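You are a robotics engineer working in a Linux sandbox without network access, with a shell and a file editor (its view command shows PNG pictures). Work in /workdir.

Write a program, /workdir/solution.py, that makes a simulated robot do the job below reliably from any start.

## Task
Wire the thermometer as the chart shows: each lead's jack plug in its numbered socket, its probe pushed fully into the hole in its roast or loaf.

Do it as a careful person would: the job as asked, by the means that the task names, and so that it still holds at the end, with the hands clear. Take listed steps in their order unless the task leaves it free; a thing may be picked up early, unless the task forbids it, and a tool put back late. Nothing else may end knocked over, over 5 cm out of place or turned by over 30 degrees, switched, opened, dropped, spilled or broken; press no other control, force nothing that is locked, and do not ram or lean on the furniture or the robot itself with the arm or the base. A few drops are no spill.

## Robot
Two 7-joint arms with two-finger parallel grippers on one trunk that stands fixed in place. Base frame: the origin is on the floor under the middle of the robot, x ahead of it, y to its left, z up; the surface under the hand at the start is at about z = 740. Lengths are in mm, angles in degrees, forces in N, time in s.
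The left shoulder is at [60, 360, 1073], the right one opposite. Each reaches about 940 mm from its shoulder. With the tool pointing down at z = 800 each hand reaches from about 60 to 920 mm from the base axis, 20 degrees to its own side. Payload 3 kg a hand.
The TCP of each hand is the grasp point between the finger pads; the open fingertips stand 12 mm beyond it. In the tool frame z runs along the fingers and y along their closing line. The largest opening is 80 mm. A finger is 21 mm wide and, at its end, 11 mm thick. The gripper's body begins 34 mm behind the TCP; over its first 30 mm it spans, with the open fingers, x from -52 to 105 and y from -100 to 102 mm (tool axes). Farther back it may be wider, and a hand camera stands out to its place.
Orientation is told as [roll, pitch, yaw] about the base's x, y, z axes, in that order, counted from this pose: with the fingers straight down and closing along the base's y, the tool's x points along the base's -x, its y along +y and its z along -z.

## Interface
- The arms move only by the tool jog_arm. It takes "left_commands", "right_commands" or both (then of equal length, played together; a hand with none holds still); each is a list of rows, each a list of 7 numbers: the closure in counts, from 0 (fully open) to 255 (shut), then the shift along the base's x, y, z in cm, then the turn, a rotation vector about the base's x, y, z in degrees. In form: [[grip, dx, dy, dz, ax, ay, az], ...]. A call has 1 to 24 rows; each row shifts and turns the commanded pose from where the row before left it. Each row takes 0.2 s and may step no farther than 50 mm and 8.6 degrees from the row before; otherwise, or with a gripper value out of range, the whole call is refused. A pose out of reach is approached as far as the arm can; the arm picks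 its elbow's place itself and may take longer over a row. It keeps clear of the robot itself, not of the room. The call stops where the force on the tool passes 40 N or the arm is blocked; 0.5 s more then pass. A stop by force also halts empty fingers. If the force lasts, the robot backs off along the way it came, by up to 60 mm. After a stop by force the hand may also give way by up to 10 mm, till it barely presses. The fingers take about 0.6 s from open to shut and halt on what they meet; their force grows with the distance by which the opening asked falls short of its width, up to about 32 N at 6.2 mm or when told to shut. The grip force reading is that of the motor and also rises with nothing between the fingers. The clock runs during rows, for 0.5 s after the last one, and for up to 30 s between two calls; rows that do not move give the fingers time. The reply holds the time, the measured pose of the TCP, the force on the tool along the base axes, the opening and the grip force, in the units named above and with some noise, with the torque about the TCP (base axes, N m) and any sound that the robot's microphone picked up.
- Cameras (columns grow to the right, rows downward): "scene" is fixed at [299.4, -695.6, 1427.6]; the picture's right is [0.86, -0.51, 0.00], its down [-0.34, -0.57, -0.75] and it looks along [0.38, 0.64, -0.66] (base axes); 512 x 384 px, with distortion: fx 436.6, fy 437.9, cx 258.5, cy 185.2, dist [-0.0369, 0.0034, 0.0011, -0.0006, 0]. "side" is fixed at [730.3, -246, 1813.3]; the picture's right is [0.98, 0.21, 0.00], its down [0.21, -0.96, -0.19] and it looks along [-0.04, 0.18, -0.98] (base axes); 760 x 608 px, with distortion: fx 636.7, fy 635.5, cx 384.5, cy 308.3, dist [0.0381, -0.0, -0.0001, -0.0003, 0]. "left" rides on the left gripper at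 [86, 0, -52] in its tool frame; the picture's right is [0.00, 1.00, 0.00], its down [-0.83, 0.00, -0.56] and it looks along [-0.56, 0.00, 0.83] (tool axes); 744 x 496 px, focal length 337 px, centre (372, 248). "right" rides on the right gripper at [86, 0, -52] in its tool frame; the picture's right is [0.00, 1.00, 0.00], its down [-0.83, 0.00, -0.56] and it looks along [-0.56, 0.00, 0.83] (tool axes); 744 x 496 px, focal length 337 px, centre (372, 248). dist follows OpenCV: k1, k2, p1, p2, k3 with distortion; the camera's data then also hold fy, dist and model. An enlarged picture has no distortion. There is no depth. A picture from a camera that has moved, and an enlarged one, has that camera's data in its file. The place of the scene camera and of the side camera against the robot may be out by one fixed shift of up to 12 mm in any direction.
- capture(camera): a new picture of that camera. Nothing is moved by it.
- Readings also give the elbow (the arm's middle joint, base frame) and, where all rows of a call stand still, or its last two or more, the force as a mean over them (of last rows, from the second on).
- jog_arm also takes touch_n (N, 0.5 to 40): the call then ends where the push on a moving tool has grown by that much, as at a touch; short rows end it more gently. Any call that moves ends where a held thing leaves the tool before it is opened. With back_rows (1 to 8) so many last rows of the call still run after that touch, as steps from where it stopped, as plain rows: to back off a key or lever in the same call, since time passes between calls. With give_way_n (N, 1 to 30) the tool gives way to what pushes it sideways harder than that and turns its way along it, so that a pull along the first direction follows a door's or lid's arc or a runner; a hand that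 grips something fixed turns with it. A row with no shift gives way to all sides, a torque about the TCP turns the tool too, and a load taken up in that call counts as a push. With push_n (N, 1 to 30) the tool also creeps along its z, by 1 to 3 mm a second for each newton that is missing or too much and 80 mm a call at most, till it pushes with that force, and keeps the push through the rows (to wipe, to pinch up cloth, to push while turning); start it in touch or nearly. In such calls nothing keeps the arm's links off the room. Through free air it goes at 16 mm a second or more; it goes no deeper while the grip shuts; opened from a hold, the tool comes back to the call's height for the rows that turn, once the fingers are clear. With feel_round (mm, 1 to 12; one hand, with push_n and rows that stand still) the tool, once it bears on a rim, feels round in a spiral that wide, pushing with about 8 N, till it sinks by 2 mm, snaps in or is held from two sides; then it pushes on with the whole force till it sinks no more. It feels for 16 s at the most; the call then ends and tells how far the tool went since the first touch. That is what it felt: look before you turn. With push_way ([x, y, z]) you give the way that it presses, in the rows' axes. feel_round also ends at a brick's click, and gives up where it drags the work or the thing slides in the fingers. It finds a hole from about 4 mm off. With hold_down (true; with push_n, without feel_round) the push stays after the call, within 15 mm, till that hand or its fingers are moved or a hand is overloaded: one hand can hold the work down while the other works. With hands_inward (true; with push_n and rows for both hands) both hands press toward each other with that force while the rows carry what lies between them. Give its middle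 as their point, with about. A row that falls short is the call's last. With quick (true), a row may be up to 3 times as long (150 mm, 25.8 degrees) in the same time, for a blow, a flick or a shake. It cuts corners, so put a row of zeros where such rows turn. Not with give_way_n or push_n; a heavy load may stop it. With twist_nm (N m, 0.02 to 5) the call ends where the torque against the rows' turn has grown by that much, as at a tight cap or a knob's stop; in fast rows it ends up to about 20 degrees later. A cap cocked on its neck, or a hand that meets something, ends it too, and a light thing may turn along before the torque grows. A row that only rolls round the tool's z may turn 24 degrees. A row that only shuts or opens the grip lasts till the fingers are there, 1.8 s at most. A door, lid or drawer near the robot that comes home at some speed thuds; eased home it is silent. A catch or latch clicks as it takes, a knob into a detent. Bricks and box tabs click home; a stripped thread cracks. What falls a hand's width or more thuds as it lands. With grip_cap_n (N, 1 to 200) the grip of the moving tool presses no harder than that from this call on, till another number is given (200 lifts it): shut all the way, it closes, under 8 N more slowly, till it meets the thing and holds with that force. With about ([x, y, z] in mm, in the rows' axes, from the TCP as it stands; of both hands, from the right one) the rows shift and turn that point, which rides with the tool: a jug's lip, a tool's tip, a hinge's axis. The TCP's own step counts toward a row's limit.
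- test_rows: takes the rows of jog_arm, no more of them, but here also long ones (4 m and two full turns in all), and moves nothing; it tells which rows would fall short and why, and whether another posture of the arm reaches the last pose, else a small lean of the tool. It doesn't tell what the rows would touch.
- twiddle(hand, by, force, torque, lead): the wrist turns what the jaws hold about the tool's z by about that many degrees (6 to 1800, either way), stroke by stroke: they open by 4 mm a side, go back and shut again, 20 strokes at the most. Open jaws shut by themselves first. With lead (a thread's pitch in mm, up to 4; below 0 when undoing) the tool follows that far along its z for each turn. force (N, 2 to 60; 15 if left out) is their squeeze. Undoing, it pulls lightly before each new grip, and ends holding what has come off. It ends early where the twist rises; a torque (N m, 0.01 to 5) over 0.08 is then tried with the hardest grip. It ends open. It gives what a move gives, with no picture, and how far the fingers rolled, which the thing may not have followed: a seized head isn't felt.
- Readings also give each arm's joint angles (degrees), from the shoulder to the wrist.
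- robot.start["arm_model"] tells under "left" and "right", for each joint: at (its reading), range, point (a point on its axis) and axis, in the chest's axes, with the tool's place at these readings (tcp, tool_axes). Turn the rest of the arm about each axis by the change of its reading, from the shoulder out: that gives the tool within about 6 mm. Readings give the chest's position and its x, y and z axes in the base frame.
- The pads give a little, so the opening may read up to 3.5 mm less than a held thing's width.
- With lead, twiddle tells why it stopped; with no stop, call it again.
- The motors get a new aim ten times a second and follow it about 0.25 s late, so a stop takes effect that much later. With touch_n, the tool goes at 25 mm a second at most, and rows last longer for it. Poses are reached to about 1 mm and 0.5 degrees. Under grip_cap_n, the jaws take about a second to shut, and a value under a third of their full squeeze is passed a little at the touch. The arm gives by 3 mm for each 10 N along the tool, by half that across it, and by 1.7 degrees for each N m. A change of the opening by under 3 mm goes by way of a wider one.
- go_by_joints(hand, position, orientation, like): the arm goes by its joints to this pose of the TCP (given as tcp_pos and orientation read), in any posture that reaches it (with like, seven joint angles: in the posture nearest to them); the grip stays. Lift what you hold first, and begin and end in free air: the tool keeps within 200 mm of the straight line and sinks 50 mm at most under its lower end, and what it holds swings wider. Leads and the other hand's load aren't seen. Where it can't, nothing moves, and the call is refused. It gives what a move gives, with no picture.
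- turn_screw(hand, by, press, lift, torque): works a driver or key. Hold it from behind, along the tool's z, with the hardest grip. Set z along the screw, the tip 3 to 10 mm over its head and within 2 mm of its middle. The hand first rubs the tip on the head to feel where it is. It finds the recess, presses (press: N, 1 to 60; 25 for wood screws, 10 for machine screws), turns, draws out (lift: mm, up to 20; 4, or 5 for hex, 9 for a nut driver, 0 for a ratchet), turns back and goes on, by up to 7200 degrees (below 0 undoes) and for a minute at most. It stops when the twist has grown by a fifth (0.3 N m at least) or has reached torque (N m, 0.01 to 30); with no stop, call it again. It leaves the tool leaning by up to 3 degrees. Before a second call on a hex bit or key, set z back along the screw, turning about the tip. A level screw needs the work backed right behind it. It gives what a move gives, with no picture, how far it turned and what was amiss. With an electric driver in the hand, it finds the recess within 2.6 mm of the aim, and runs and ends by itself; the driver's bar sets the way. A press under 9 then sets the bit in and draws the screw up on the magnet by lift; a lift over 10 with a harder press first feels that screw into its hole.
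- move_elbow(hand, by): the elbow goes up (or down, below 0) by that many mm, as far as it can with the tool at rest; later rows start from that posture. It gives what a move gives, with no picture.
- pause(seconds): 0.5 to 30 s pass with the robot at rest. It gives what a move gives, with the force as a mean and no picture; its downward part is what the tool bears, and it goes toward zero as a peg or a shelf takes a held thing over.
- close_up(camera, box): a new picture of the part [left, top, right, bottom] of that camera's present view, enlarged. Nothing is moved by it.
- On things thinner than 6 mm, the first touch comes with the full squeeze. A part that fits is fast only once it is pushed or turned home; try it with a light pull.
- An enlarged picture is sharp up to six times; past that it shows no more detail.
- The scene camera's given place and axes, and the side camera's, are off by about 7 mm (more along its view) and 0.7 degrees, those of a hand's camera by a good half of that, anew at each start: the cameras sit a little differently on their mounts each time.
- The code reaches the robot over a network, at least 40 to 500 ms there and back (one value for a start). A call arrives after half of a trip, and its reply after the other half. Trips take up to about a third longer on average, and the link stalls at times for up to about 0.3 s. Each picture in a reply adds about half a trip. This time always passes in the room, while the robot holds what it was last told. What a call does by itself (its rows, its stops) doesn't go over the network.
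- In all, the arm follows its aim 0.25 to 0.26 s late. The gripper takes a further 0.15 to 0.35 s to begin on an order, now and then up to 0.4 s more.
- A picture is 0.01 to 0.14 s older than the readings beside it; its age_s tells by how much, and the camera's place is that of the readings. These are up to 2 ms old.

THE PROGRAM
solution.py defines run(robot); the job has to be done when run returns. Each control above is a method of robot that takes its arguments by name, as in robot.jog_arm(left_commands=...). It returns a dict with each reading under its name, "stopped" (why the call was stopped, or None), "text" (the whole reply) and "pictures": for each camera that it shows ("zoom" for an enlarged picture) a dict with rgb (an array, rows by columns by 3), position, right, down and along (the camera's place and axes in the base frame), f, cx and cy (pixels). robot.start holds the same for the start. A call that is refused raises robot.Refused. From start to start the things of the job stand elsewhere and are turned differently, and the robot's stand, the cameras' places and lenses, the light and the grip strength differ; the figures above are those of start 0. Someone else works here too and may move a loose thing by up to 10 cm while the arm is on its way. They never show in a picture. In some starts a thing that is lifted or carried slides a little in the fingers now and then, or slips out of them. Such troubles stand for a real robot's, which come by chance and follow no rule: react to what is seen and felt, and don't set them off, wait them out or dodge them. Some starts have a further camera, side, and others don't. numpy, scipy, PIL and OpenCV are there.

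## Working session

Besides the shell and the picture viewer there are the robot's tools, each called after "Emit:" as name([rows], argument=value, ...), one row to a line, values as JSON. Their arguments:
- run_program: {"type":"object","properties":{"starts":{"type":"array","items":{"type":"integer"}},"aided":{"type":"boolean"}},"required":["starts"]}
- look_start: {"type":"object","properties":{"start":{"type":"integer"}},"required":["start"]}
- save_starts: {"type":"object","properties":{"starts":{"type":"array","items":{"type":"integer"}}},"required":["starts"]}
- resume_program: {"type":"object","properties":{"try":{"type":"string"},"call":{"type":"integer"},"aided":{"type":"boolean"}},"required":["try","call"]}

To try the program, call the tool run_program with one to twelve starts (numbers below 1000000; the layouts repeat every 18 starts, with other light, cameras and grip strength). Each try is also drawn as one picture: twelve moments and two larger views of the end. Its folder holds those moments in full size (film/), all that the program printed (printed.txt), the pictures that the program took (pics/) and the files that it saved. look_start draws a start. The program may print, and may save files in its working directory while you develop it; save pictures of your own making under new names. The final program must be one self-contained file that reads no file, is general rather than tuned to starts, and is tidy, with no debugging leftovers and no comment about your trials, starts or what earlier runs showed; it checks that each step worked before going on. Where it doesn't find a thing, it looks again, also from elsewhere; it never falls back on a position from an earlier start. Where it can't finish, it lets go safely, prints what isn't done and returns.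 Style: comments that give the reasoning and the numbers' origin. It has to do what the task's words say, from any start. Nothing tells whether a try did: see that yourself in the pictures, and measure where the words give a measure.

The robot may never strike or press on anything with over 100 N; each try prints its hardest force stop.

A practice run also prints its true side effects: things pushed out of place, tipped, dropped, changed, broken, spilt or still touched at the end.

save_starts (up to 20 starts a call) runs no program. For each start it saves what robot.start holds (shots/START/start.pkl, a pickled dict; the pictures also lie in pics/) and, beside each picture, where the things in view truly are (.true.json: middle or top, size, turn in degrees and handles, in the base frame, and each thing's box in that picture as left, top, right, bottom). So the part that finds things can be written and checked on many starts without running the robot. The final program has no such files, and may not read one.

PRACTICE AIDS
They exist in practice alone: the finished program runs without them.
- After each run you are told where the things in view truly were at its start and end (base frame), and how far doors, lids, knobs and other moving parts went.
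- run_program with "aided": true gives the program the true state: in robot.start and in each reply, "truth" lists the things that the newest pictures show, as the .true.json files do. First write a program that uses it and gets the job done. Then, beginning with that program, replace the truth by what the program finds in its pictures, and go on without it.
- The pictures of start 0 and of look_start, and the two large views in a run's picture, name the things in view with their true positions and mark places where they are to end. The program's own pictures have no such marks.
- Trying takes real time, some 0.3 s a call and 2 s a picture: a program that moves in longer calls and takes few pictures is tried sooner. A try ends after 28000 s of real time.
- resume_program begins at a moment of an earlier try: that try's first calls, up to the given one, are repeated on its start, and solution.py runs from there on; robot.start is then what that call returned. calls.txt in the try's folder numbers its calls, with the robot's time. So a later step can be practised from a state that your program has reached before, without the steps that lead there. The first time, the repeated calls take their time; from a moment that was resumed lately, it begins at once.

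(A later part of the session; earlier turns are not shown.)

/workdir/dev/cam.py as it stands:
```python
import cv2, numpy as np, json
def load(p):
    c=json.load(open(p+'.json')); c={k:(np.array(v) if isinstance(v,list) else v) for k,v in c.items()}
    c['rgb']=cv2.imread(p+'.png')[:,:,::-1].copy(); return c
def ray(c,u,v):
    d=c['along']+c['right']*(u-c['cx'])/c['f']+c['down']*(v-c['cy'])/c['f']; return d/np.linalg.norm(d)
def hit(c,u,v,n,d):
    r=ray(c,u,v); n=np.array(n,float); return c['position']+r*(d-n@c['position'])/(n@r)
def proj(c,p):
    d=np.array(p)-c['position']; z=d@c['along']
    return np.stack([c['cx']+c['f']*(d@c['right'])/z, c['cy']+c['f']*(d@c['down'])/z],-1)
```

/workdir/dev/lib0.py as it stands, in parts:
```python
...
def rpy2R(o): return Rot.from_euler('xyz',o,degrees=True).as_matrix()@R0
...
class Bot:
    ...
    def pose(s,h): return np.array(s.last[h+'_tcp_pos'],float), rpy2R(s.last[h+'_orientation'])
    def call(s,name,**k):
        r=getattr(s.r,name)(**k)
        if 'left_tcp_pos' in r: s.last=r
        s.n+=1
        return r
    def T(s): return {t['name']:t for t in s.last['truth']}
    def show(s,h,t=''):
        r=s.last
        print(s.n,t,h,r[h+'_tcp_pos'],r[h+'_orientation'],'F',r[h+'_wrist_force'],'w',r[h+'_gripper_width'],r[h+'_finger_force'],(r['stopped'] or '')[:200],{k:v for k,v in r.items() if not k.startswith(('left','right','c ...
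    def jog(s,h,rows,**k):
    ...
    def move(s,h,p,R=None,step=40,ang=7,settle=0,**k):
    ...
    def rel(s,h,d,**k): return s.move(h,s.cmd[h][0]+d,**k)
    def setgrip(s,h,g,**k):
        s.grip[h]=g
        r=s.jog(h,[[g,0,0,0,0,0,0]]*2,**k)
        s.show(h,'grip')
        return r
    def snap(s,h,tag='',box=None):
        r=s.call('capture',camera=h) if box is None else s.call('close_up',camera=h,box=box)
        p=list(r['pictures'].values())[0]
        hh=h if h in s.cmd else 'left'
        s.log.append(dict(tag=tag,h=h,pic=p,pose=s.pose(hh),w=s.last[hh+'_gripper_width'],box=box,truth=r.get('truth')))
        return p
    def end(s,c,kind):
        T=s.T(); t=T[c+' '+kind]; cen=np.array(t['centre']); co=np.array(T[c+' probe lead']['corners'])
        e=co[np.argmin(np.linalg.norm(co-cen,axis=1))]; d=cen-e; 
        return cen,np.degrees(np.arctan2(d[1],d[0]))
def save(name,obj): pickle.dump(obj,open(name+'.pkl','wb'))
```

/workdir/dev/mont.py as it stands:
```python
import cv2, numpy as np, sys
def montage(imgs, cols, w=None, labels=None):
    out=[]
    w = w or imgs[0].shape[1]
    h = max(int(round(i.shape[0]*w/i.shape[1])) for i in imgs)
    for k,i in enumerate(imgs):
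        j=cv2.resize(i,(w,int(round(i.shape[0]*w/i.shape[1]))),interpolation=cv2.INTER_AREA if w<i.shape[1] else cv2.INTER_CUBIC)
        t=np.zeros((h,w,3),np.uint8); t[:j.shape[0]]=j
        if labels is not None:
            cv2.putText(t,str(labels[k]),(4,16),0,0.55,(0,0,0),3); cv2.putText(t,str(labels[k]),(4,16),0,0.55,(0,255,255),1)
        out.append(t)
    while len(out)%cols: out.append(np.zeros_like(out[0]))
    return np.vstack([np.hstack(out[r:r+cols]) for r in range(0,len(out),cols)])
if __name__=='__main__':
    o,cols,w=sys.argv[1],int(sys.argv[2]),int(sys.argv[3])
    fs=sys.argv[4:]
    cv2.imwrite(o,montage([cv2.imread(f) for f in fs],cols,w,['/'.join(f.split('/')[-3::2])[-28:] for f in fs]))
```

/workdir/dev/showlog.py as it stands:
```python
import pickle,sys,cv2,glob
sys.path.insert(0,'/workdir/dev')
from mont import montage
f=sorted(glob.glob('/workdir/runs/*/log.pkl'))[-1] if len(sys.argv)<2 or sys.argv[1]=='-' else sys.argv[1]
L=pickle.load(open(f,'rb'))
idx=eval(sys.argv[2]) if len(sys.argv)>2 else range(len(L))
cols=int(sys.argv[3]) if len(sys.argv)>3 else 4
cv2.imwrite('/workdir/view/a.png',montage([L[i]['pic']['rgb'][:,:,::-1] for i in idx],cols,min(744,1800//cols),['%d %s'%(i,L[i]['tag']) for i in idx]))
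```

Emit:
run_program(starts=[0], aided=true)

```text
start 0: the program ran to its end; ended at 37 s after 32 calls; force stops 0; side effects: none; picture: runs/005_start0/film.png
truly, at the start (base frame, mm): blue probe lead middle [671.0, -105.0, 742.0]; blue jack plug middle [672.0, 166.0, 746.0], turned -179.0 degrees; blue probe middle [675.0, -400.0, 747.0], turned -1.0 degrees; yellow probe lead middle [606.0, 49.0, 743.0]; yellow jack plug middle [569.0, -219.0, 746.0], turned -103.0 degrees; yellow probe middle [647.0, 342.0, 747.0], turned -9.0 degrees; green probe lead middle [662.0, -2.0, 744.0]; green jack plug middle [693.0, -263.0, 746.0], turned 169.0 degrees; green probe middle [599.0, 286.0, 747.0], turned 3.0 degrees; red probe lead middle [565.0, -77.0, 742.0]; red jack plug middle [543.0, 194.0, 746.0], turned -174.0 degrees; red probe middle [588.0, -372.0, 747.0], turned 4.0 degrees; pork roast middle [854.0, -252.0, 782.0], turned -101.0 degrees; meat loaf middle [830.0, -390.0, 780.0], turned -101.0 degrees; roasting tin middle [843.0, -321.0, 749.0], turned -101.0 degrees; grey thermometer middle [813.0, -40.0, 804.0], turned -90.0 degrees
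truly, at the end (base frame, mm): blue probe lead middle [671.0, -105.0, 742.0]; blue jack plug middle [672.0, 166.0, 746.0], turned -179.0 degrees; blue probe middle [675.0, -400.0, 747.0], turned -1.0 degrees; yellow probe lead middle [606.0, 49.0, 742.0]; yellow jack plug middle [567.0, -219.0, 747.0], turned 172.0 degrees; yellow probe middle [647.0, 342.0, 748.0], turned -7.0 degrees; green probe lead middle [662.0, -2.0, 744.0]; green jack plug middle [694.0, -264.0, 747.0], turned -14.0 degrees; green probe middle [599.0, 286.0, 747.0], turned 3.0 degrees; red probe lead middle [618.0, -117.0, 744.0]; red jack plug middle [788.0, -99.0, 747.0], turned -126.0 degrees; red probe middle [588.0, -364.0, 748.0], turned 2.0 degrees; small trussed chicken middle [628.0, 524.0, 785.0], turned -90.0 degrees; yellow poultry board middle [628.0, 525.0, 744.0], turned -90.0 degrees; beef roast middle [846.0, 303.0, 786.0], turned -84.0 degrees; meat loaf middle [830.0, -390.0, 780.0], turned -101.0 degrees
0.0, -0.1] F [-0.2, -0.8, -0.2] w 10.8 31.9  
18 move [720. -97. 795.] left [720.4, -94.7, 793.2] [-0.2, -19.9, -0.1] F [-0.8, -0.5, 0.0] w 10.8 31.9  
20 move [750. -97. 795.] left [729.7, -96.7, 793.0] [-0.2, -19.9, -0.1] F [0.5, 0.1, 0.8] w 10.8 32.0 stopped in row 5 (left hand): the force on the tool changed by as much as was asked; the commanded pose now lies on the row's line, as far along as the tool got {'stopped in row 5 (left hand)': "the force on the tool changed by as much as was asked; the commanded pose now lies on the row's line, as far along as the tool got"}
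time: 28.9
left_tcp_pos: [776.1, -104.3, 802.2]
left_orientation: [2.8, -24.3, 5.3]
left_wrist_force: [-7.2, -2.7, 1.2]
left_mean force: [-7.47, -1.33, 1.03]
left_torque: [0.02, 0.0, -0.02]
left_gripper_width: 10.7
left_finger_force: 31.9
left_joint angles: [42.8, 84.9, -24.3, 27.0, 5.1, 54.2, 47.1]
left_elbow: [319.7, 167.4, 1026.4]
left hand out of reach, approached as far as the arm can: row 5 (row 5: the arm is stretched; short by 0.0 mm and 0.0 degrees)
right_tcp_pos: [500.3, -448.9, 1001.9]
right_orientation: [0.0, -0.1, 0.0]
right_wrist_force: [0.4, -0.8, 0.2]
right_mean force: [-0.03, 0.04, -0.04]
right_torque: [-0.01, -0.03, 0.01]
right_gripper_width: 79.9
right_finger_force: 0.0
right_joint angles: [-5.5, -11.5, -5.9, 142.7, -1.6, 48.8, -10.3]
right_elbow: [74.9, -369.5, 1399.6]
left joints allow a turn about the tool's z of: [0.0, 0.0]
the left tool went since the first touch: [45.7, -8.7, 7.3]
chest position: [0.5, -0.3, 1073.7]
chest axes: [[1.0, 0.0, 0.0002], [0.0, 1.0, 0.0001], [-0.0002, -0.0001, 1.0]]
{'name': 'red jack plug', 'centre': [785.0, -104.0, 792.0], 'size': [12.0, 12.0, 50.0], 'yaw': 37.0, 'tilt': 94, 'foot_top_z': [784.0, 801.0]} {'name': 'grey thermometer', 'centre': [843.0, -42.0, 804.0], 'size': [170.0, 100.0, 128.0], 'yaw': -72.0, 'tilt': 0, 'foot_top_z': [740.0, 868.0]}
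26 grip left [775.9, -104.2, 802.2] [3.1, -24.2, 5.3] F [0.3, -0.5, -0.2] w 23.6 0.0  
27 move [ 756.1 -104.3  842.2] left [758.5, -102.1, 838.8] [3.1, -24.2, 5.3] F [0.0, 0.8, -0.7] w 23.6 0.0  
{'name': 'red jack plug', 'centre': [788.0, -99.0, 747.0], 'size': [12.0, 12.0, 50.0], 'yaw': -126.0, 'tilt': 90, 'foot_top_z': [740.0, 753.0]} {'name': 'grey thermometer', 'centre': [843.0, -42.0, 804.0], 'size': [170.0, 100.0, 128.0], 'yaw': -72.0, 'tilt': 0, 'foot_top_z': [740.0, 868.0]}
30 move [ 520.  400. 1000.] left [523.2, 399.7, 995.4] [3.1, -24.2, 5.3] F [-0.3, -0.3, 0.9] w 23.6 0.1
```

```bash
cd /workdir; python3 dev/showlog.py; head -14 runs/005_start0/printed.txt
```

```text
1 move [ 500. -450. 1000.] right [499.9, -451.2, 1002.1] [0.1, -0.2, 0.1] F [0.7, 1.0, -0.1] w 79.9 0.0  
[543. 194. 746.] 94.76364169072617
2 move [543.7 185.  856. ] left [544.9, 186.2, 857.2] [-0.2, -19.8, 94.9] F [0.2, 0.8, 0.5] w 27.1 0.0  
3 move [543.7 185.  776. ] left [542.8, 184.4, 775.3] [0.2, -20.0, 94.8] F [0.5, 0.2, -0.5] w 27.1 0.2  
5 move [543.7 185.  750. ] left [543.1, 184.3, 754.9] [0.2, -20.1, 94.8] F [-0.1, 0.7, -0.4] w 27.1 0.1 stopped in row 9 (left hand): the force on the tool changed by as much as was asked; the commanded pose now lies on the row's line, as far along as the tool got {'stopped in row 9 (left hand)': "the force on the tool changed by as much as was asked; the commanded pose now lies on the row's line, as far along as the tool got"}
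6 move [543.1 184.3 755.6] left [544.2, 185.2, 755.7] [0.1, -20.1, 94.8] F [0.3, -0.8, 0.3] w 27.1 0.0  
8 grip left [544.1, 185.1, 755.7] [0.2, -20.1, 94.8] F [0.2, 0.4, 0.7] w 10.7 32.2  
10 move [543.1 184.3 815.6] left [544.3, 186.5, 816.0] [0.2, -20.1, 94.8] F [0.2, -0.9, -1.5] w 10.7 32.5  
12 move [640. -97. 830.] left [639.6, -95.6, 828.8] [-0.2, -19.9, 0.4] F [0.0, -0.8, -1.0] w 10.8 32.0  
15 move [700. -97. 795.] left [699.4, -94.1, 794.3] [-0.4, -20.0, -0.1] F [-0.2, -0.8, -0.2] w 10.8 31.9  
18 move [720. -97. 795.] left [720.4, -94.7, 793.2] [-0.2, -19.9, -0.1] F [-0.8, -0.5, 0.0] w 10.8 31.9  
20 move [750. -97. 795.] left [729.7, -96.7, 793.0] [-0.2, -19.9, -0.1] F [0.5, 0.1, 0.8] w 10.8 32.0 stopped in row 5 (left hand): the force on the tool changed by as much as was asked; the commanded pose now lies on the row's line, as far along as the tool got {'stopped in row 5 (left hand)': "the force on the tool changed by as much as was asked; the commanded pose now lies on the row's line, as far along as the tool got"}
time: 28.9
left_tcp_pos: [776.1, -104.3, 802.2]
```

View /workdir/view/a.png

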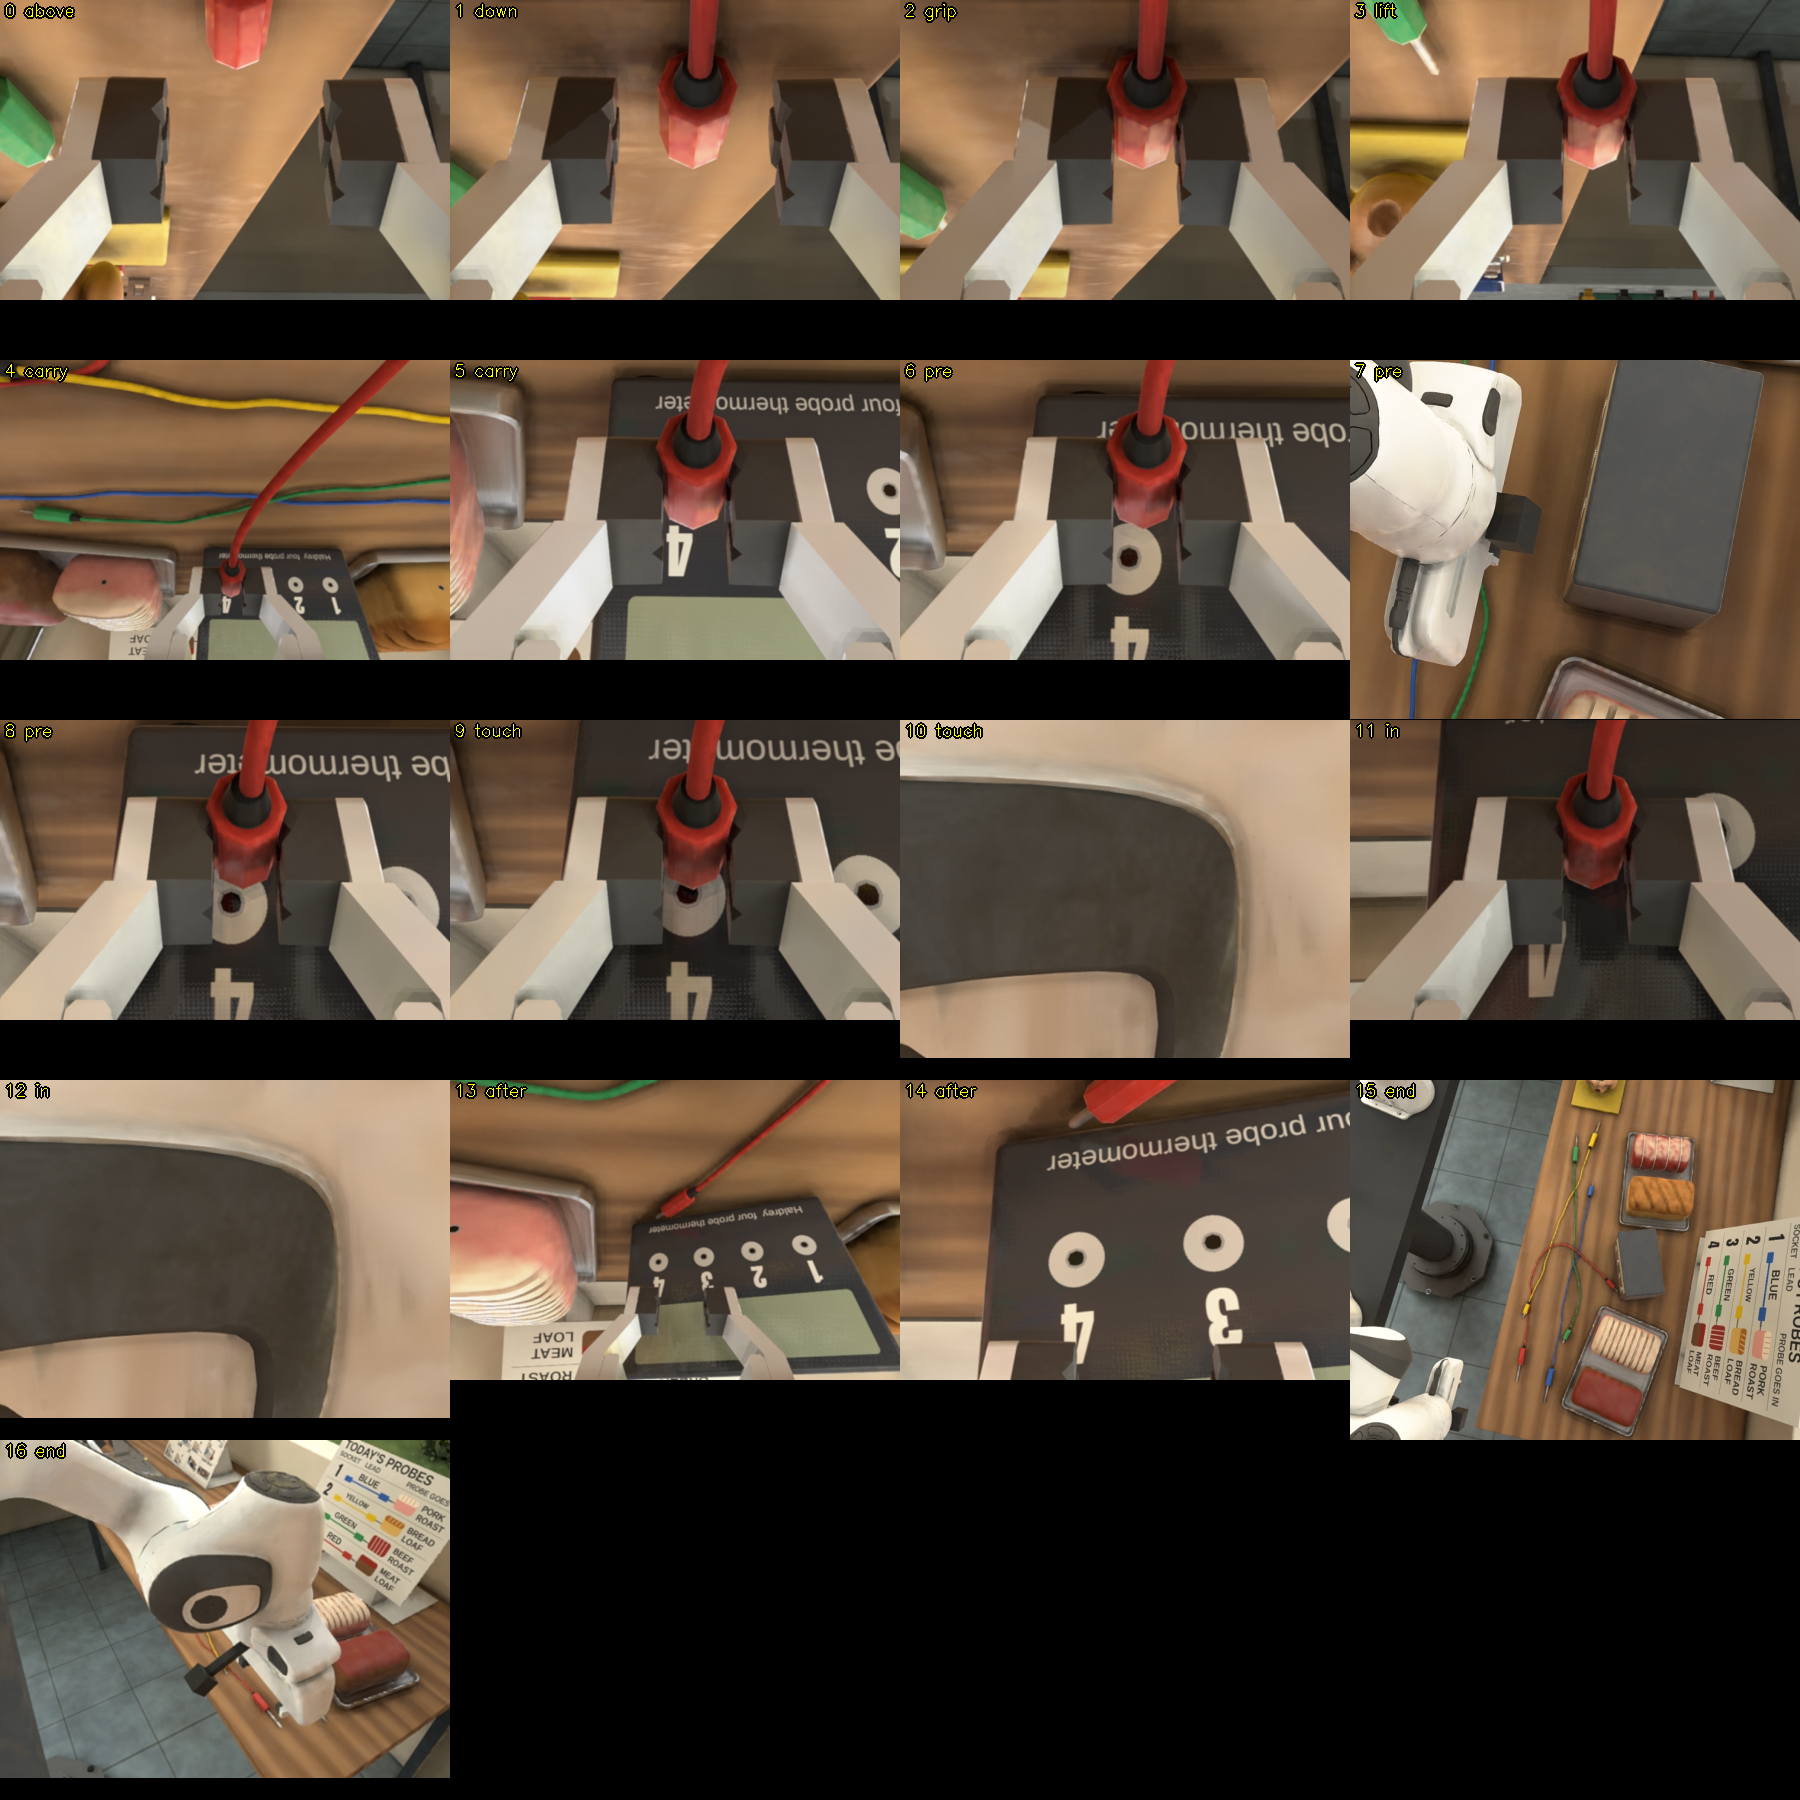

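```bash
cd /workdir; python3 dev/showlog.py - "[7,9,2,16]" 2; python3 - <<'E'
import cv2,numpy as np
a=cv2.imread('view/a.png')
b=cv2.resize(cv2.imread('shots/2/pics/000_side.png')[450:608,420:657],(744,496)); c=cv2.resize(cv2.imread('shots/12/pics/000_side.png')[0:260,180:570],(744,496))
cv2.imwrite('view/a.png',np.vstack([a,np.hstack([b,c])]))
E
```

```text
(no output)
```

View /workdir/view/a.png

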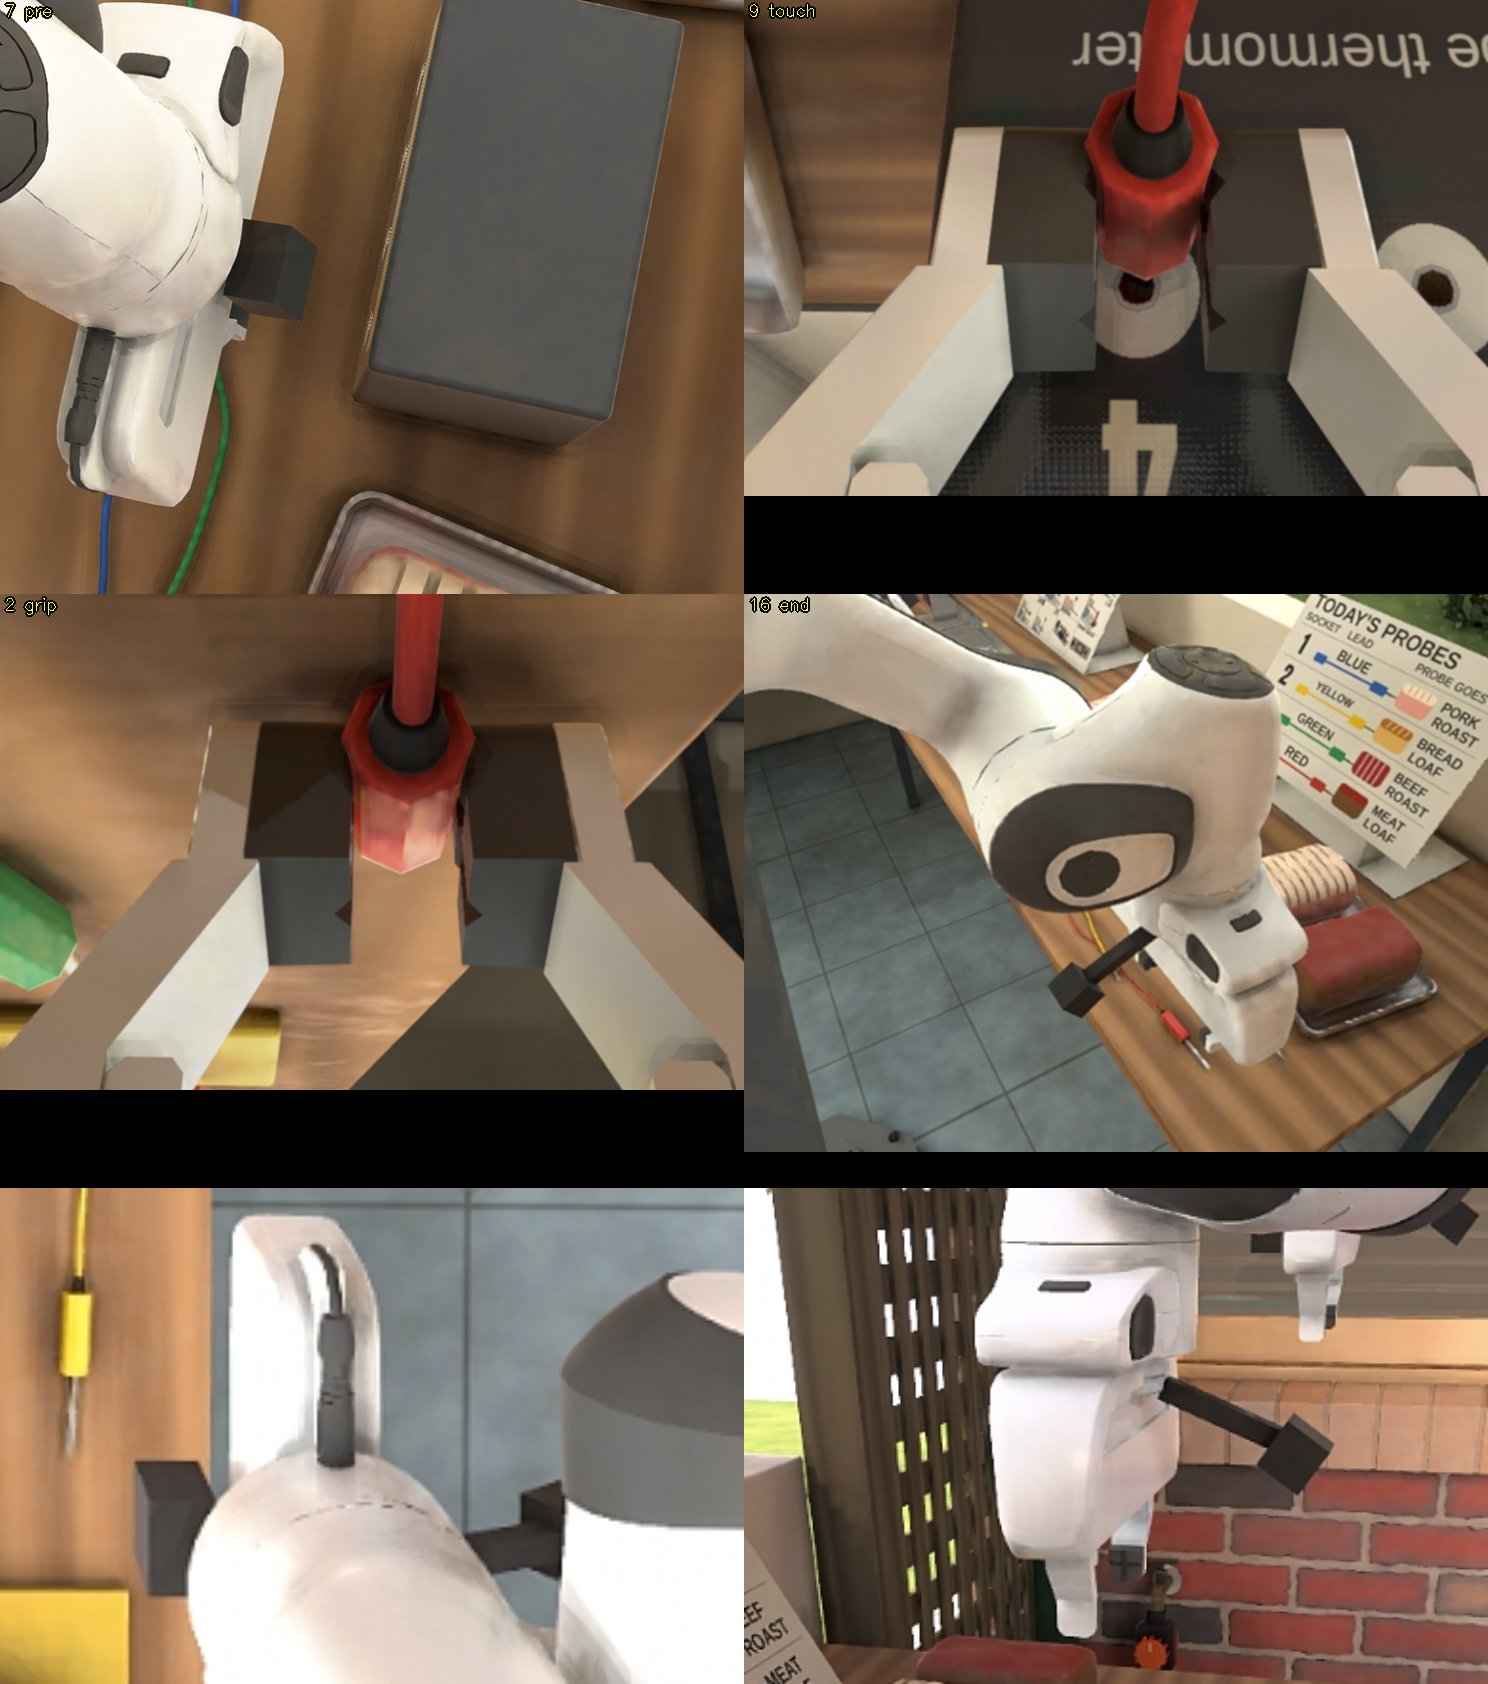

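```bash
cd /workdir; sed -i "s/not k.startswith(('left','right','chest'))/not k.startswith(('left_','right_','chest','stopped','left joints','right joints'))/; s/(r\['stopped'\] or '')\[:200\]/(r['stopped'] or '')[:70]/" dev/lib0.py; cat > dev/e5.py <<'E'
def run(robot):
    b=Bot(robot); h='right'
    b.move('left',[500,450,1000])
    b.setgrip(h,250)
    for th in (0,10,20,30,35,42,50):
        R=rpy2R([0,-th,0])
        b.move(h,[640,-490,810],R)
        for k in range(2):
            b.move(h,[640,-490,745],R,touch_n=2,step=3); print('TABLE',th,b.pose(h)[0])
            b.rel(h,[0,0,6])
        b.rel(h,[0,0,30])
    b.move(h,[640,-40,850],rpy2R([0,0,0]))
    for th,z in ((0,800),(10,795),(20,795),(25,795),(30,795),(35,795),(0,835),(0,815),(0,825)):
        R=rpy2R([0,-th,0])
        b.move(h,[700,-40,z],R)
        for k in range(2):
            b.move(h,[765,-40,z],R,touch_n=2,step=3); print('FACE',th,b.pose(h)[0])
            b.rel(h,[-6,0,0])
        b.rel(h,[-20,0,0])
    b.snap(h,'t'); print(b.T()['grey thermometer'])
    b.move(h,[600,-200,900],rpy2R([0,0,0]))
    b.setgrip(h,0)
    for c,k in (('yellow','jack plug'),('red','probe'),('blue','probe'),('green','jack plug')):
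        cen,yaw=b.end(c,k)
        R=rpy2R([0,15,yaw+90])
        cam=cen+[0,0,200]-200*np.tan(np.radians(0))*np.array([1,0,0])
        p=cam-R@[86,0,-52]
        b.move(h,p,R); b.call('pause',seconds=.5)
        u=372;v=248-337*np.tan(np.radians(19))
        b.snap(h,k,[u-105,v-70,u+105,v+70])
    save('log',b.log)
E
cat dev/lib0.py dev/e5.py > solution.py
```

```text
(no output)
```

Emit:
run_program(starts=[0], aided=true)

```text
start 0: the program ran to its end; ended at 170 s after 114 calls; force stops 1, the hardest at 40 N; side effects: none; picture: runs/006_start0/film.png
truly, at the start (base frame, mm): blue probe lead middle [671.0, -105.0, 742.0]; blue jack plug middle [672.0, 166.0, 746.0], turned -179.0 degrees; blue probe middle [675.0, -400.0, 747.0], turned -1.0 degrees; yellow probe lead middle [606.0, 49.0, 743.0]; yellow jack plug middle [569.0, -219.0, 746.0], turned -103.0 degrees; yellow probe middle [647.0, 342.0, 747.0], turned -9.0 degrees; green probe lead middle [662.0, -2.0, 744.0]; green jack plug middle [693.0, -263.0, 746.0], turned 169.0 degrees; green probe middle [599.0, 286.0, 747.0], turned 3.0 degrees; red probe lead middle [565.0, -77.0, 742.0]; red jack plug middle [543.0, 194.0, 746.0], turned -174.0 degrees; red probe middle [588.0, -372.0, 747.0], turned 4.0 degrees; pork roast middle [854.0, -252.0, 782.0], turned -101.0 degrees; meat loaf middle [830.0, -390.0, 780.0], turned -101.0 degrees; roasting tin middle [843.0, -321.0, 749.0], turned -101.0 degrees; grey thermometer middle [813.0, -40.0, 804.0], turned -90.0 degrees
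truly, at the end (base frame, mm): blue probe lead middle [671.0, -105.0, 742.0]; blue jack plug middle [672.0, 166.0, 746.0], turned -179.0 degrees; blue probe middle [675.0, -400.0, 747.0], turned -1.0 degrees; yellow probe lead middle [606.0, 49.0, 743.0]; yellow jack plug middle [569.0, -219.0, 746.0], turned -103.0 degrees; yellow probe middle [647.0, 342.0, 747.0], turned -9.0 degrees; green probe lead middle [662.0, -2.0, 744.0]; green jack plug middle [693.0, -263.0, 746.0], turned 169.0 degrees; green probe middle [599.0, 286.0, 747.0], turned 3.0 degrees; red probe lead middle [565.0, -77.0, 742.0]; red jack plug middle [543.0, 194.0, 746.0], turned -174.0 degrees; red probe middle [588.0, -372.0, 747.0], turned 4.0 degrees; pork roast middle [854.0, -252.0, 782.0], turned -101.0 degrees; meat loaf middle [830.0, -390.0, 780.0], turned -101.0 degrees; roasting tin middle [843.0, -321.0, 749.0], turned -101.0 degrees; small trussed chicken middle [628.0, 524.0, 785.0], turned -90.0 degrees
 -41.3, 907.4] [0.4, 4.8, 0.1] F [0.1, 0.6, 0.4] w 1.3 0.1  {'stops so far': '1, the hardest at 40 N'}
91 move [765. -40. 815.] right [772.4, -40.7, 908.9] [0.3, 4.8, 0.0] F [0.6, -0.1, 0.2] w 1.3 0.1  {'stops so far': '1, the hardest at 40 N'}
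FACE 0 [772.4 -40.7 908.9]
92 move [759. -40. 815.] right [766.6, -40.9, 907.8] [0.3, 4.8, 0.0] F [0.1, -0.2, 0.2] w 1.3 0.1  {'stops so far': '1, the hardest at 40 N'}
93 move [739. -40. 815.] right [746.3, -42.3, 908.7] [0.4, 4.7, 0.1] F [0.4, -0.1, -0.5] w 1.3 0.0  {'stops so far': '1, the hardest at 40 N'}
94 move [700. -40. 825.] right [708.3, -43.0, 917.2] [0.4, 4.8, 0.1] F [-0.2, 0.5, 0.0] w 1.3 0.1  {'stops so far': '1, the hardest at 40 N'}
95 move [765. -40. 825.] right [772.6, -39.9, 917.5] [0.4, 4.9, 0.1] F [-0.4, -0.3, -0.2] w 1.3 0.1  {'stops so far': '1, the hardest at 40 N'}
FACE 0 [772.6 -39.9 917.5]
96 move [759. -40. 825.] right [766.9, -41.2, 917.2] [0.4, 4.9, 0.1] F [0.3, 1.0, -0.8] w 1.3 0.1  {'stops so far': '1, the hardest at 40 N'}
97 move [765. -40. 825.] right [772.7, -39.7, 918.2] [0.4, 4.8, 0.1] F [-0.5, 0.5, 1.3] w 1.3 0.0  {'stops so far': '1, the hardest at 40 N'}
FACE 0 [772.7 -39.7 918.2]
98 move [759. -40. 825.] right [768.6, -40.3, 919.9] [0.4, 4.9, 0.1] F [0.1, 0.4, 0.3] w 1.3 0.0  {'stops so far': '1, the hardest at 40 N'}
99 move [739. -40. 825.] right [748.6, -39.5, 918.6] [0.4, 4.7, 0.1] F [0.5, 1.8, 0.3] w 1.3 0.0  {'stops so far': '1, the hardest at 40 N'}
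{'name': 'grey thermometer', 'centre': [813.0, -40.0, 804.0], 'size': [170.0, 100.0, 128.0], 'yaw': -90.0, 'tilt': 0, 'foot_top_z': [740.0, 868.0]}
101 move [ 600. -200.  900.] right [610.3, -198.5, 991.9] [0.4, 4.7, 0.1] F [0.9, -0.1, 0.2] w 1.3 0.1  {'stops so far': '1, the hardest at 40 N'}
102 grip right [610.7, -198.7, 991.5] [0.3, 4.8, 0.1] F [0.2, -0.5, 1.0] w 79.7 0.0  {'stops so far': '1, the hardest at 40 N'}
103 move [ 637.6 -230.9  873.5] right [647.5, -230.9, 966.8] [0.7, 19.9, -9.6] F [-0.8, -0.4, 1.0] w 79.7 0.0  {'stops so far': '1, the hardest at 40 N'}
106 move [ 657.4 -366.3  874.5] right [666.9, -368.2, 968.1] [0.5, 19.7, 5.1] F [0.4, 0.0, -0.4] w 79.7 0.0  {'stops so far': '1, the hardest at 40 N'}
109 move [ 744.6 -400.   874.5] right [751.2, -402.6, 965.0] [0.2, 19.8, -0.2] F [-0.4, 0.1, 0.1] w 79.7 0.1  {'stops so far': '1, the hardest at 40 N'}
112 move [ 760.5 -279.9  873.5] right [769.0, -280.5, 967.5] [0.4, 19.8, -13.8] F [-0.2, 0.2, -0.3] w 79.7 0.1  {'stops so far': '1, the hardest at 40 N'}
```

```bash
cd /workdir; python3 dev/showlog.py - "[1,2,3,4]" 2; grep "TABLE\|FACE" runs/006_start0/printed.txt
```

```text
TABLE 0 [ 641.6 -490.3  752.7]
TABLE 0 [ 639.2 -490.6  751.9]
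TABLE 10 [ 640.7 -489.1  754.4]
TABLE 10 [ 639.1 -491.2  753.7]
TABLE 20 [ 640.  -489.8  754.7]
TABLE 20 [ 640.9 -490.4  754.7]
TABLE 30 [ 639.3 -489.2  754.8]
TABLE 30 [ 639.5 -489.6  755.7]
TABLE 35 [ 639.8 -489.6  756.6]
TABLE 35 [ 640.8 -490.8  755.7]
TABLE 42 [ 640.5 -488.   791.9]
TABLE 42 [ 640.8 -488.8  792.3]
TABLE 50 [ 640.8 -490.5  838.9]
TABLE 50 [ 640.9 -490.6  837.8]
FACE 0 [766.  -39.8 893.1]
FACE 0 [766.  -40.6 893.8]
FACE 10 [767.1 -40.2 889.2]
FACE 10 [767.5 -41.3 887.6]
FACE 20 [766.2 -40.6 887.5]
FACE 20 [768.5 -40.6 887.3]
FACE 25 [768.1 -39.8 887.9]
FACE 25 [768.7 -39.6 888. ]
FACE 30 [768.8 -40.5 887.8]
FACE 30 [770.5 -40.8 888. ]
FACE 35 [771.2 -39.9 887.4]
FACE 35 [772.2 -40.2 886.6]
FACE 0 [770.9 -40.7 926.8]
FACE 0 [770.7 -39.7 928.5]
FACE 0 [773.4 -39.2 908.6]
FACE 0 [772.4 -40.7 908.9]
FACE 0 [772.6 -39.9 917.5]
FACE 0 [772.7 -39.7 918.2]
```

View /workdir/view/a.png

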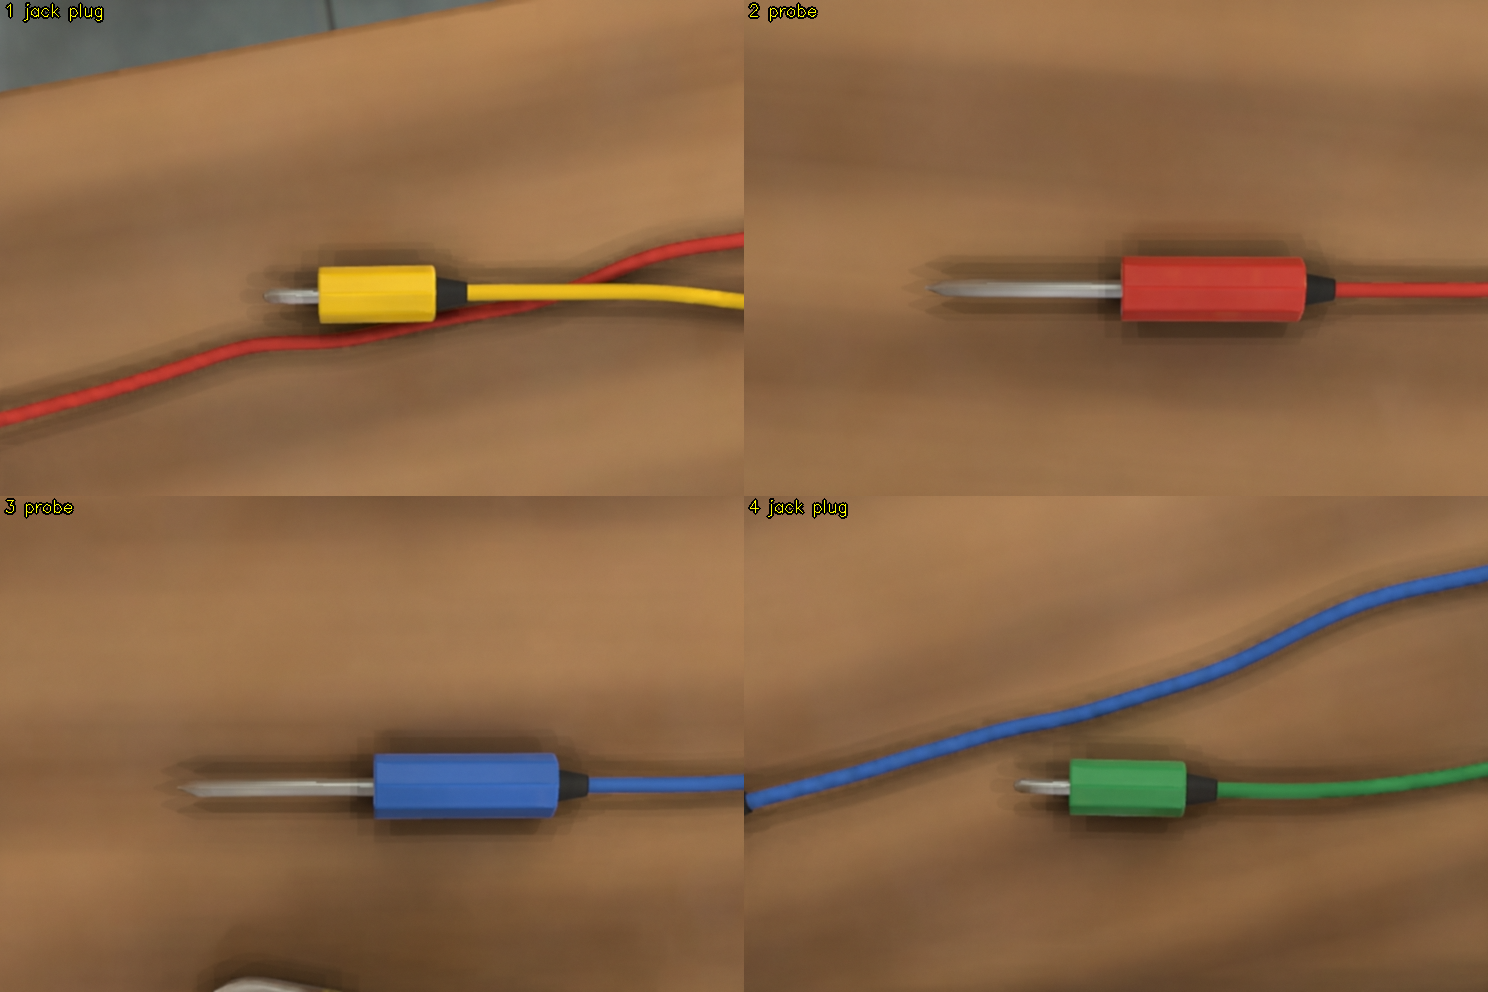

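```bash
cd /workdir; sed -n '30,58p' runs/006_start0/printed.txt | cut -c1-260; python3 - <<'E'
import pickle,sys,cv2,numpy as np
sys.path.insert(0,'dev')
from cam import *
np.set_printoptions(precision=1,suppress=True)
L=pickle.load(open('runs/006_start0/log.pkl','rb'))
for i,pts,z in ((1,[(262,297),(319,295),(436,293),(467,292),(378,266),(378,322),(300,289),(300,304),(520,284),(520,300),(438,279),(438,307),(466,281),(466,303)],746),(2,[(184,290),(378,290),(561,289),(591,289),(470,257),(470,321),(300,283),(300,298),(204,290)],747),(3,[(179,293),(374,291),(559,290),(589,289),(470,257),(470,322)],747),(4,[(269,290),(326,291),(442,293),(473,294),(385,264),(385,320)],746)):
    c=L[i]['pic']; P=np.array([hit(c,u,v,[0,0,1],z) for u,v in pts])
    print(np.linalg.norm(np.diff(P,axis=0),axis=1))
E
```

```text
23 move [ 639.3 -489.2  760.8] right [639.4, -488.9, 762.3] [-0.3, -30.3, 0.2] F [-0.1, -0.3, 0.4] w 1.3 0.1  {'stops so far': '1, the hardest at 40 N'}
24 move [ 640. -490.  745.] right [639.5, -489.6, 755.7] [-0.3, -30.2, 0.2] F [-0.3, 0.3, 0.9] w 1.3 0.0 stopped in row 4 (right hand): the force on the tool changed by as muc {'stops so far': '1, the hardest at 40 N'}
TABLE 30 [ 639.5 -489.6  755.7]
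25 move [ 639.5 -489.6  761.7] right [640.2, -490.7, 761.4] [-0.3, -30.3, 0.2] F [-0.1, -0.3, 0.3] w 1.3 0.0  {'stops so far': '1, the hardest at 40 N'}
26 move [ 639.5 -489.6  791.7] right [638.8, -489.8, 790.6] [-0.3, -30.2, 0.1] F [0.5, 0.3, -0.5] w 1.3 0.0  {'stops so far': '1, the hardest at 40 N'}
27 move [ 640. -490.  810.] right [639.4, -490.9, 808.8] [0.3, -34.9, -0.3] F [-0.3, -0.4, 0.3] w 1.3 0.0  {'stops so far': '1, the hardest at 40 N'}
28 move [ 640. -490.  745.] right [639.8, -489.6, 756.6] [0.4, -34.9, -0.3] F [1.3, 0.0, -0.4] w 1.3 0.0 stopped in row 20 (right hand): the force on the tool changed by as mu {'stops so far': '1, the hardest at 40 N'}
TABLE 35 [ 639.8 -489.6  756.6]
29 move [ 639.8 -489.6  762.6] right [641.8, -490.2, 761.4] [0.4, -34.9, -0.3] F [0.6, -0.8, 0.4] w 1.3 0.1  {'stops so far': '1, the hardest at 40 N'}
30 move [ 640. -490.  745.] right [640.8, -490.8, 755.7] [0.4, -34.9, -0.3] F [-0.3, -0.4, -1.1] w 1.3 0.1 stopped in row 4 (right hand): the force on the tool changed by as muc {'stops so far': '1, the hardest at 40 N'}
TABLE 35 [ 640.8 -490.8  755.7]
31 move [ 640.8 -490.8  761.7] right [640.2, -490.3, 762.7] [0.4, -34.9, -0.3] F [-0.3, 0.2, 0.1] w 1.3 0.0  {'stops so far': '1, the hardest at 40 N'}
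32 move [ 640.8 -490.8  791.7] right [640.6, -488.9, 790.8] [0.4, -34.9, -0.3] F [0.3, -1.0, -0.1] w 1.3 0.1  {'stops so far': '1, the hardest at 40 N'}
33 move [ 640. -490.  810.] right [640.9, -489.0, 809.2] [-0.3, -42.0, -0.2] F [-0.2, 0.9, 0.2] w 1.3 0.0  {'stops so far': '1, the hardest at 40 N'}
34 move [ 640. -490.  745.] right [640.5, -488.0, 791.9] [-0.1, -42.0, 0.4] F [0.6, 0.9, 0.3] w 1.3 0.0  {'right hand out of reach, approached as far as the arm can': 'row 8 (row 8: joint 6 at its end (1 is at the shoulder); short by 5.0 mm and 0.0 degrees)', 
TABLE 42 [ 640.5 -488.   791.9]
35 move [ 640. -490.  751.] right [638.8, -490.8, 797.7] [-0.1, -42.0, 0.4] F [0.0, 0.2, -0.2] w 1.3 0.0  {'stops so far': '1, the hardest at 40 N'}
36 move [ 640. -490.  745.] right [640.8, -488.8, 792.3] [-0.1, -42.0, 0.4] F [0.2, 0.6, 0.8] w 1.3 0.1  {'stops so far': '1, the hardest at 40 N'}
TABLE 42 [ 640.8 -488.8  792.3]
37 move [ 640. -490.  751.] right [638.3, -488.4, 798.1] [-0.1, -42.0, 0.4] F [0.0, -0.1, 0.2] w 1.3 0.0  {'stops so far': '1, the hardest at 40 N'}
38 move [ 640. -490.  781.] right [639.9, -489.5, 826.6] [-0.2, -41.9, 0.4] F [0.0, -0.3, -0.5] w 1.3 0.0  {'stops so far': '1, the hardest at 40 N'}
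39 move [ 640. -490.  810.] right [640.8, -489.9, 842.0] [-0.1, -45.1, 0.3] F [0.1, 0.5, 0.7] w 1.3 0.0  {'right hand out of reach, approached as far as the arm can': 'row 2 (row 2: joint 6 at its end (1 is at the shoulder); short by 13.0 mm and 4.0 degrees)',
40 move [ 640. -490.  745.] right [640.8, -490.5, 838.9] [-0.1, -45.1, 0.3] F [-0.3, -0.1, 0.1] w 1.3 0.1  {'right hand out of reach, approached as far as the arm can': 'row 3 (row 3: joint 6 at its end (1 is at the shoulder); short by 5.0 mm and 0.0 degrees)'
TABLE 50 [ 640.8 -490.5  838.9]
41 move [ 640. -490.  751.] right [639.6, -491.3, 844.0] [0.0, -45.1, 0.3] F [0.4, -0.4, 0.1] w 1.3 0.0  {'stops so far': '1, the hardest at 40 N'}
42 move [ 640. -490.  745.] right [640.9, -490.6, 837.8] [-0.1, -45.3, 0.4] F [-0.1, 0.6, -0.4] w 1.3 0.0  {'stops so far': '1, the hardest at 40 N'}
TABLE 50 [ 640.9 -490.6  837.8]
43 move [ 640. -490.  751.] right [639.5, -492.0, 842.7] [0.1, -45.2, 0.3] F [0.4, 0.4, -0.1] w 1.3 0.1  {'stops so far': '1, the hardest at 40 N'}
44 move [ 640. -490.  781.] right [639.2, -490.4, 874.4] [0.0, -45.2, 0.3] F [1.2, 0.2, 0.0] w 1.3 0.0  {'stops so far': '1, the hardest at 40 N'}
[13.7 28.2  7.5 22.2 12.9 20.2  3.5 53.1  3.7 20.4  6.5  9.   5.1]
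[46.4 43.8  7.2 30.1 14.7 41.7  3.4 23. ]
[46.5 44.1  7.2 29.4 14.8]
[13.7 28.   7.5 22.4 12.9]
```

```bash
cd /workdir; sed -n '1,12p' runs/006_start0/printed.txt | cut -c1-260
```

```text
1 move [ 500.  450. 1000.] left [499.8, 449.1, 1000.0] [-0.2, -0.1, 0.0] F [0.4, -0.4, -0.8] w 80.0 0.0  
2 grip right [633.2, -268.0, 1056.6] [0.0, -0.1, 0.0] F [-1.3, 0.4, 0.7] w 1.3 0.2  
3 move [ 640. -490.  810.] right [642.7, -492.3, 811.2] [0.1, -0.1, 0.0] F [0.3, 0.7, 1.6] w 1.3 0.0  
4 move [ 640. -490.  745.] right [641.6, -490.3, 752.7] [0.0, -0.1, 0.0] F [0.2, -0.6, -0.7] w 1.3 0.1 stopped in row 22 (right hand): the force on the tool changed by as mu 
TABLE 0 [ 641.6 -490.3  752.7]
5 move [ 641.6 -490.3  758.7] right [640.7, -490.3, 757.2] [0.0, -0.1, 0.0] F [0.2, 0.0, 0.0] w 1.3 0.0  
6 move [ 640. -490.  745.] right [639.2, -490.6, 751.9] [0.0, -0.1, 0.0] F [-0.8, 0.9, -0.1] w 1.3 0.0 stopped in row 5 (right hand): the force on the tool changed by as muc 
TABLE 0 [ 639.2 -490.6  751.9]
7 move [ 639.2 -490.6  757.9] right [639.2, -489.6, 757.8] [0.0, -0.1, 0.0] F [-0.2, 0.3, -0.2] w 1.3 0.1  
8 move [ 639.2 -490.6  787.9] right [639.4, -489.8, 787.2] [0.0, -0.1, 0.0] F [-1.3, -0.3, -0.1] w 1.3 0.1  
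9 move [ 640. -490.  810.] right [640.7, -489.4, 810.2] [-0.2, -9.6, 0.0] F [0.3, -0.2, -0.3] w 1.3 0.1  
10 move [ 640. -490.  745.] right [640.7, -489.1, 754.4] [-0.2, -9.6, 0.0] F [-0.3, 0.2, 1.3] w 1.3 0.1 stopped in row 21 (right hand): the force on the tool changed by as mu 
```

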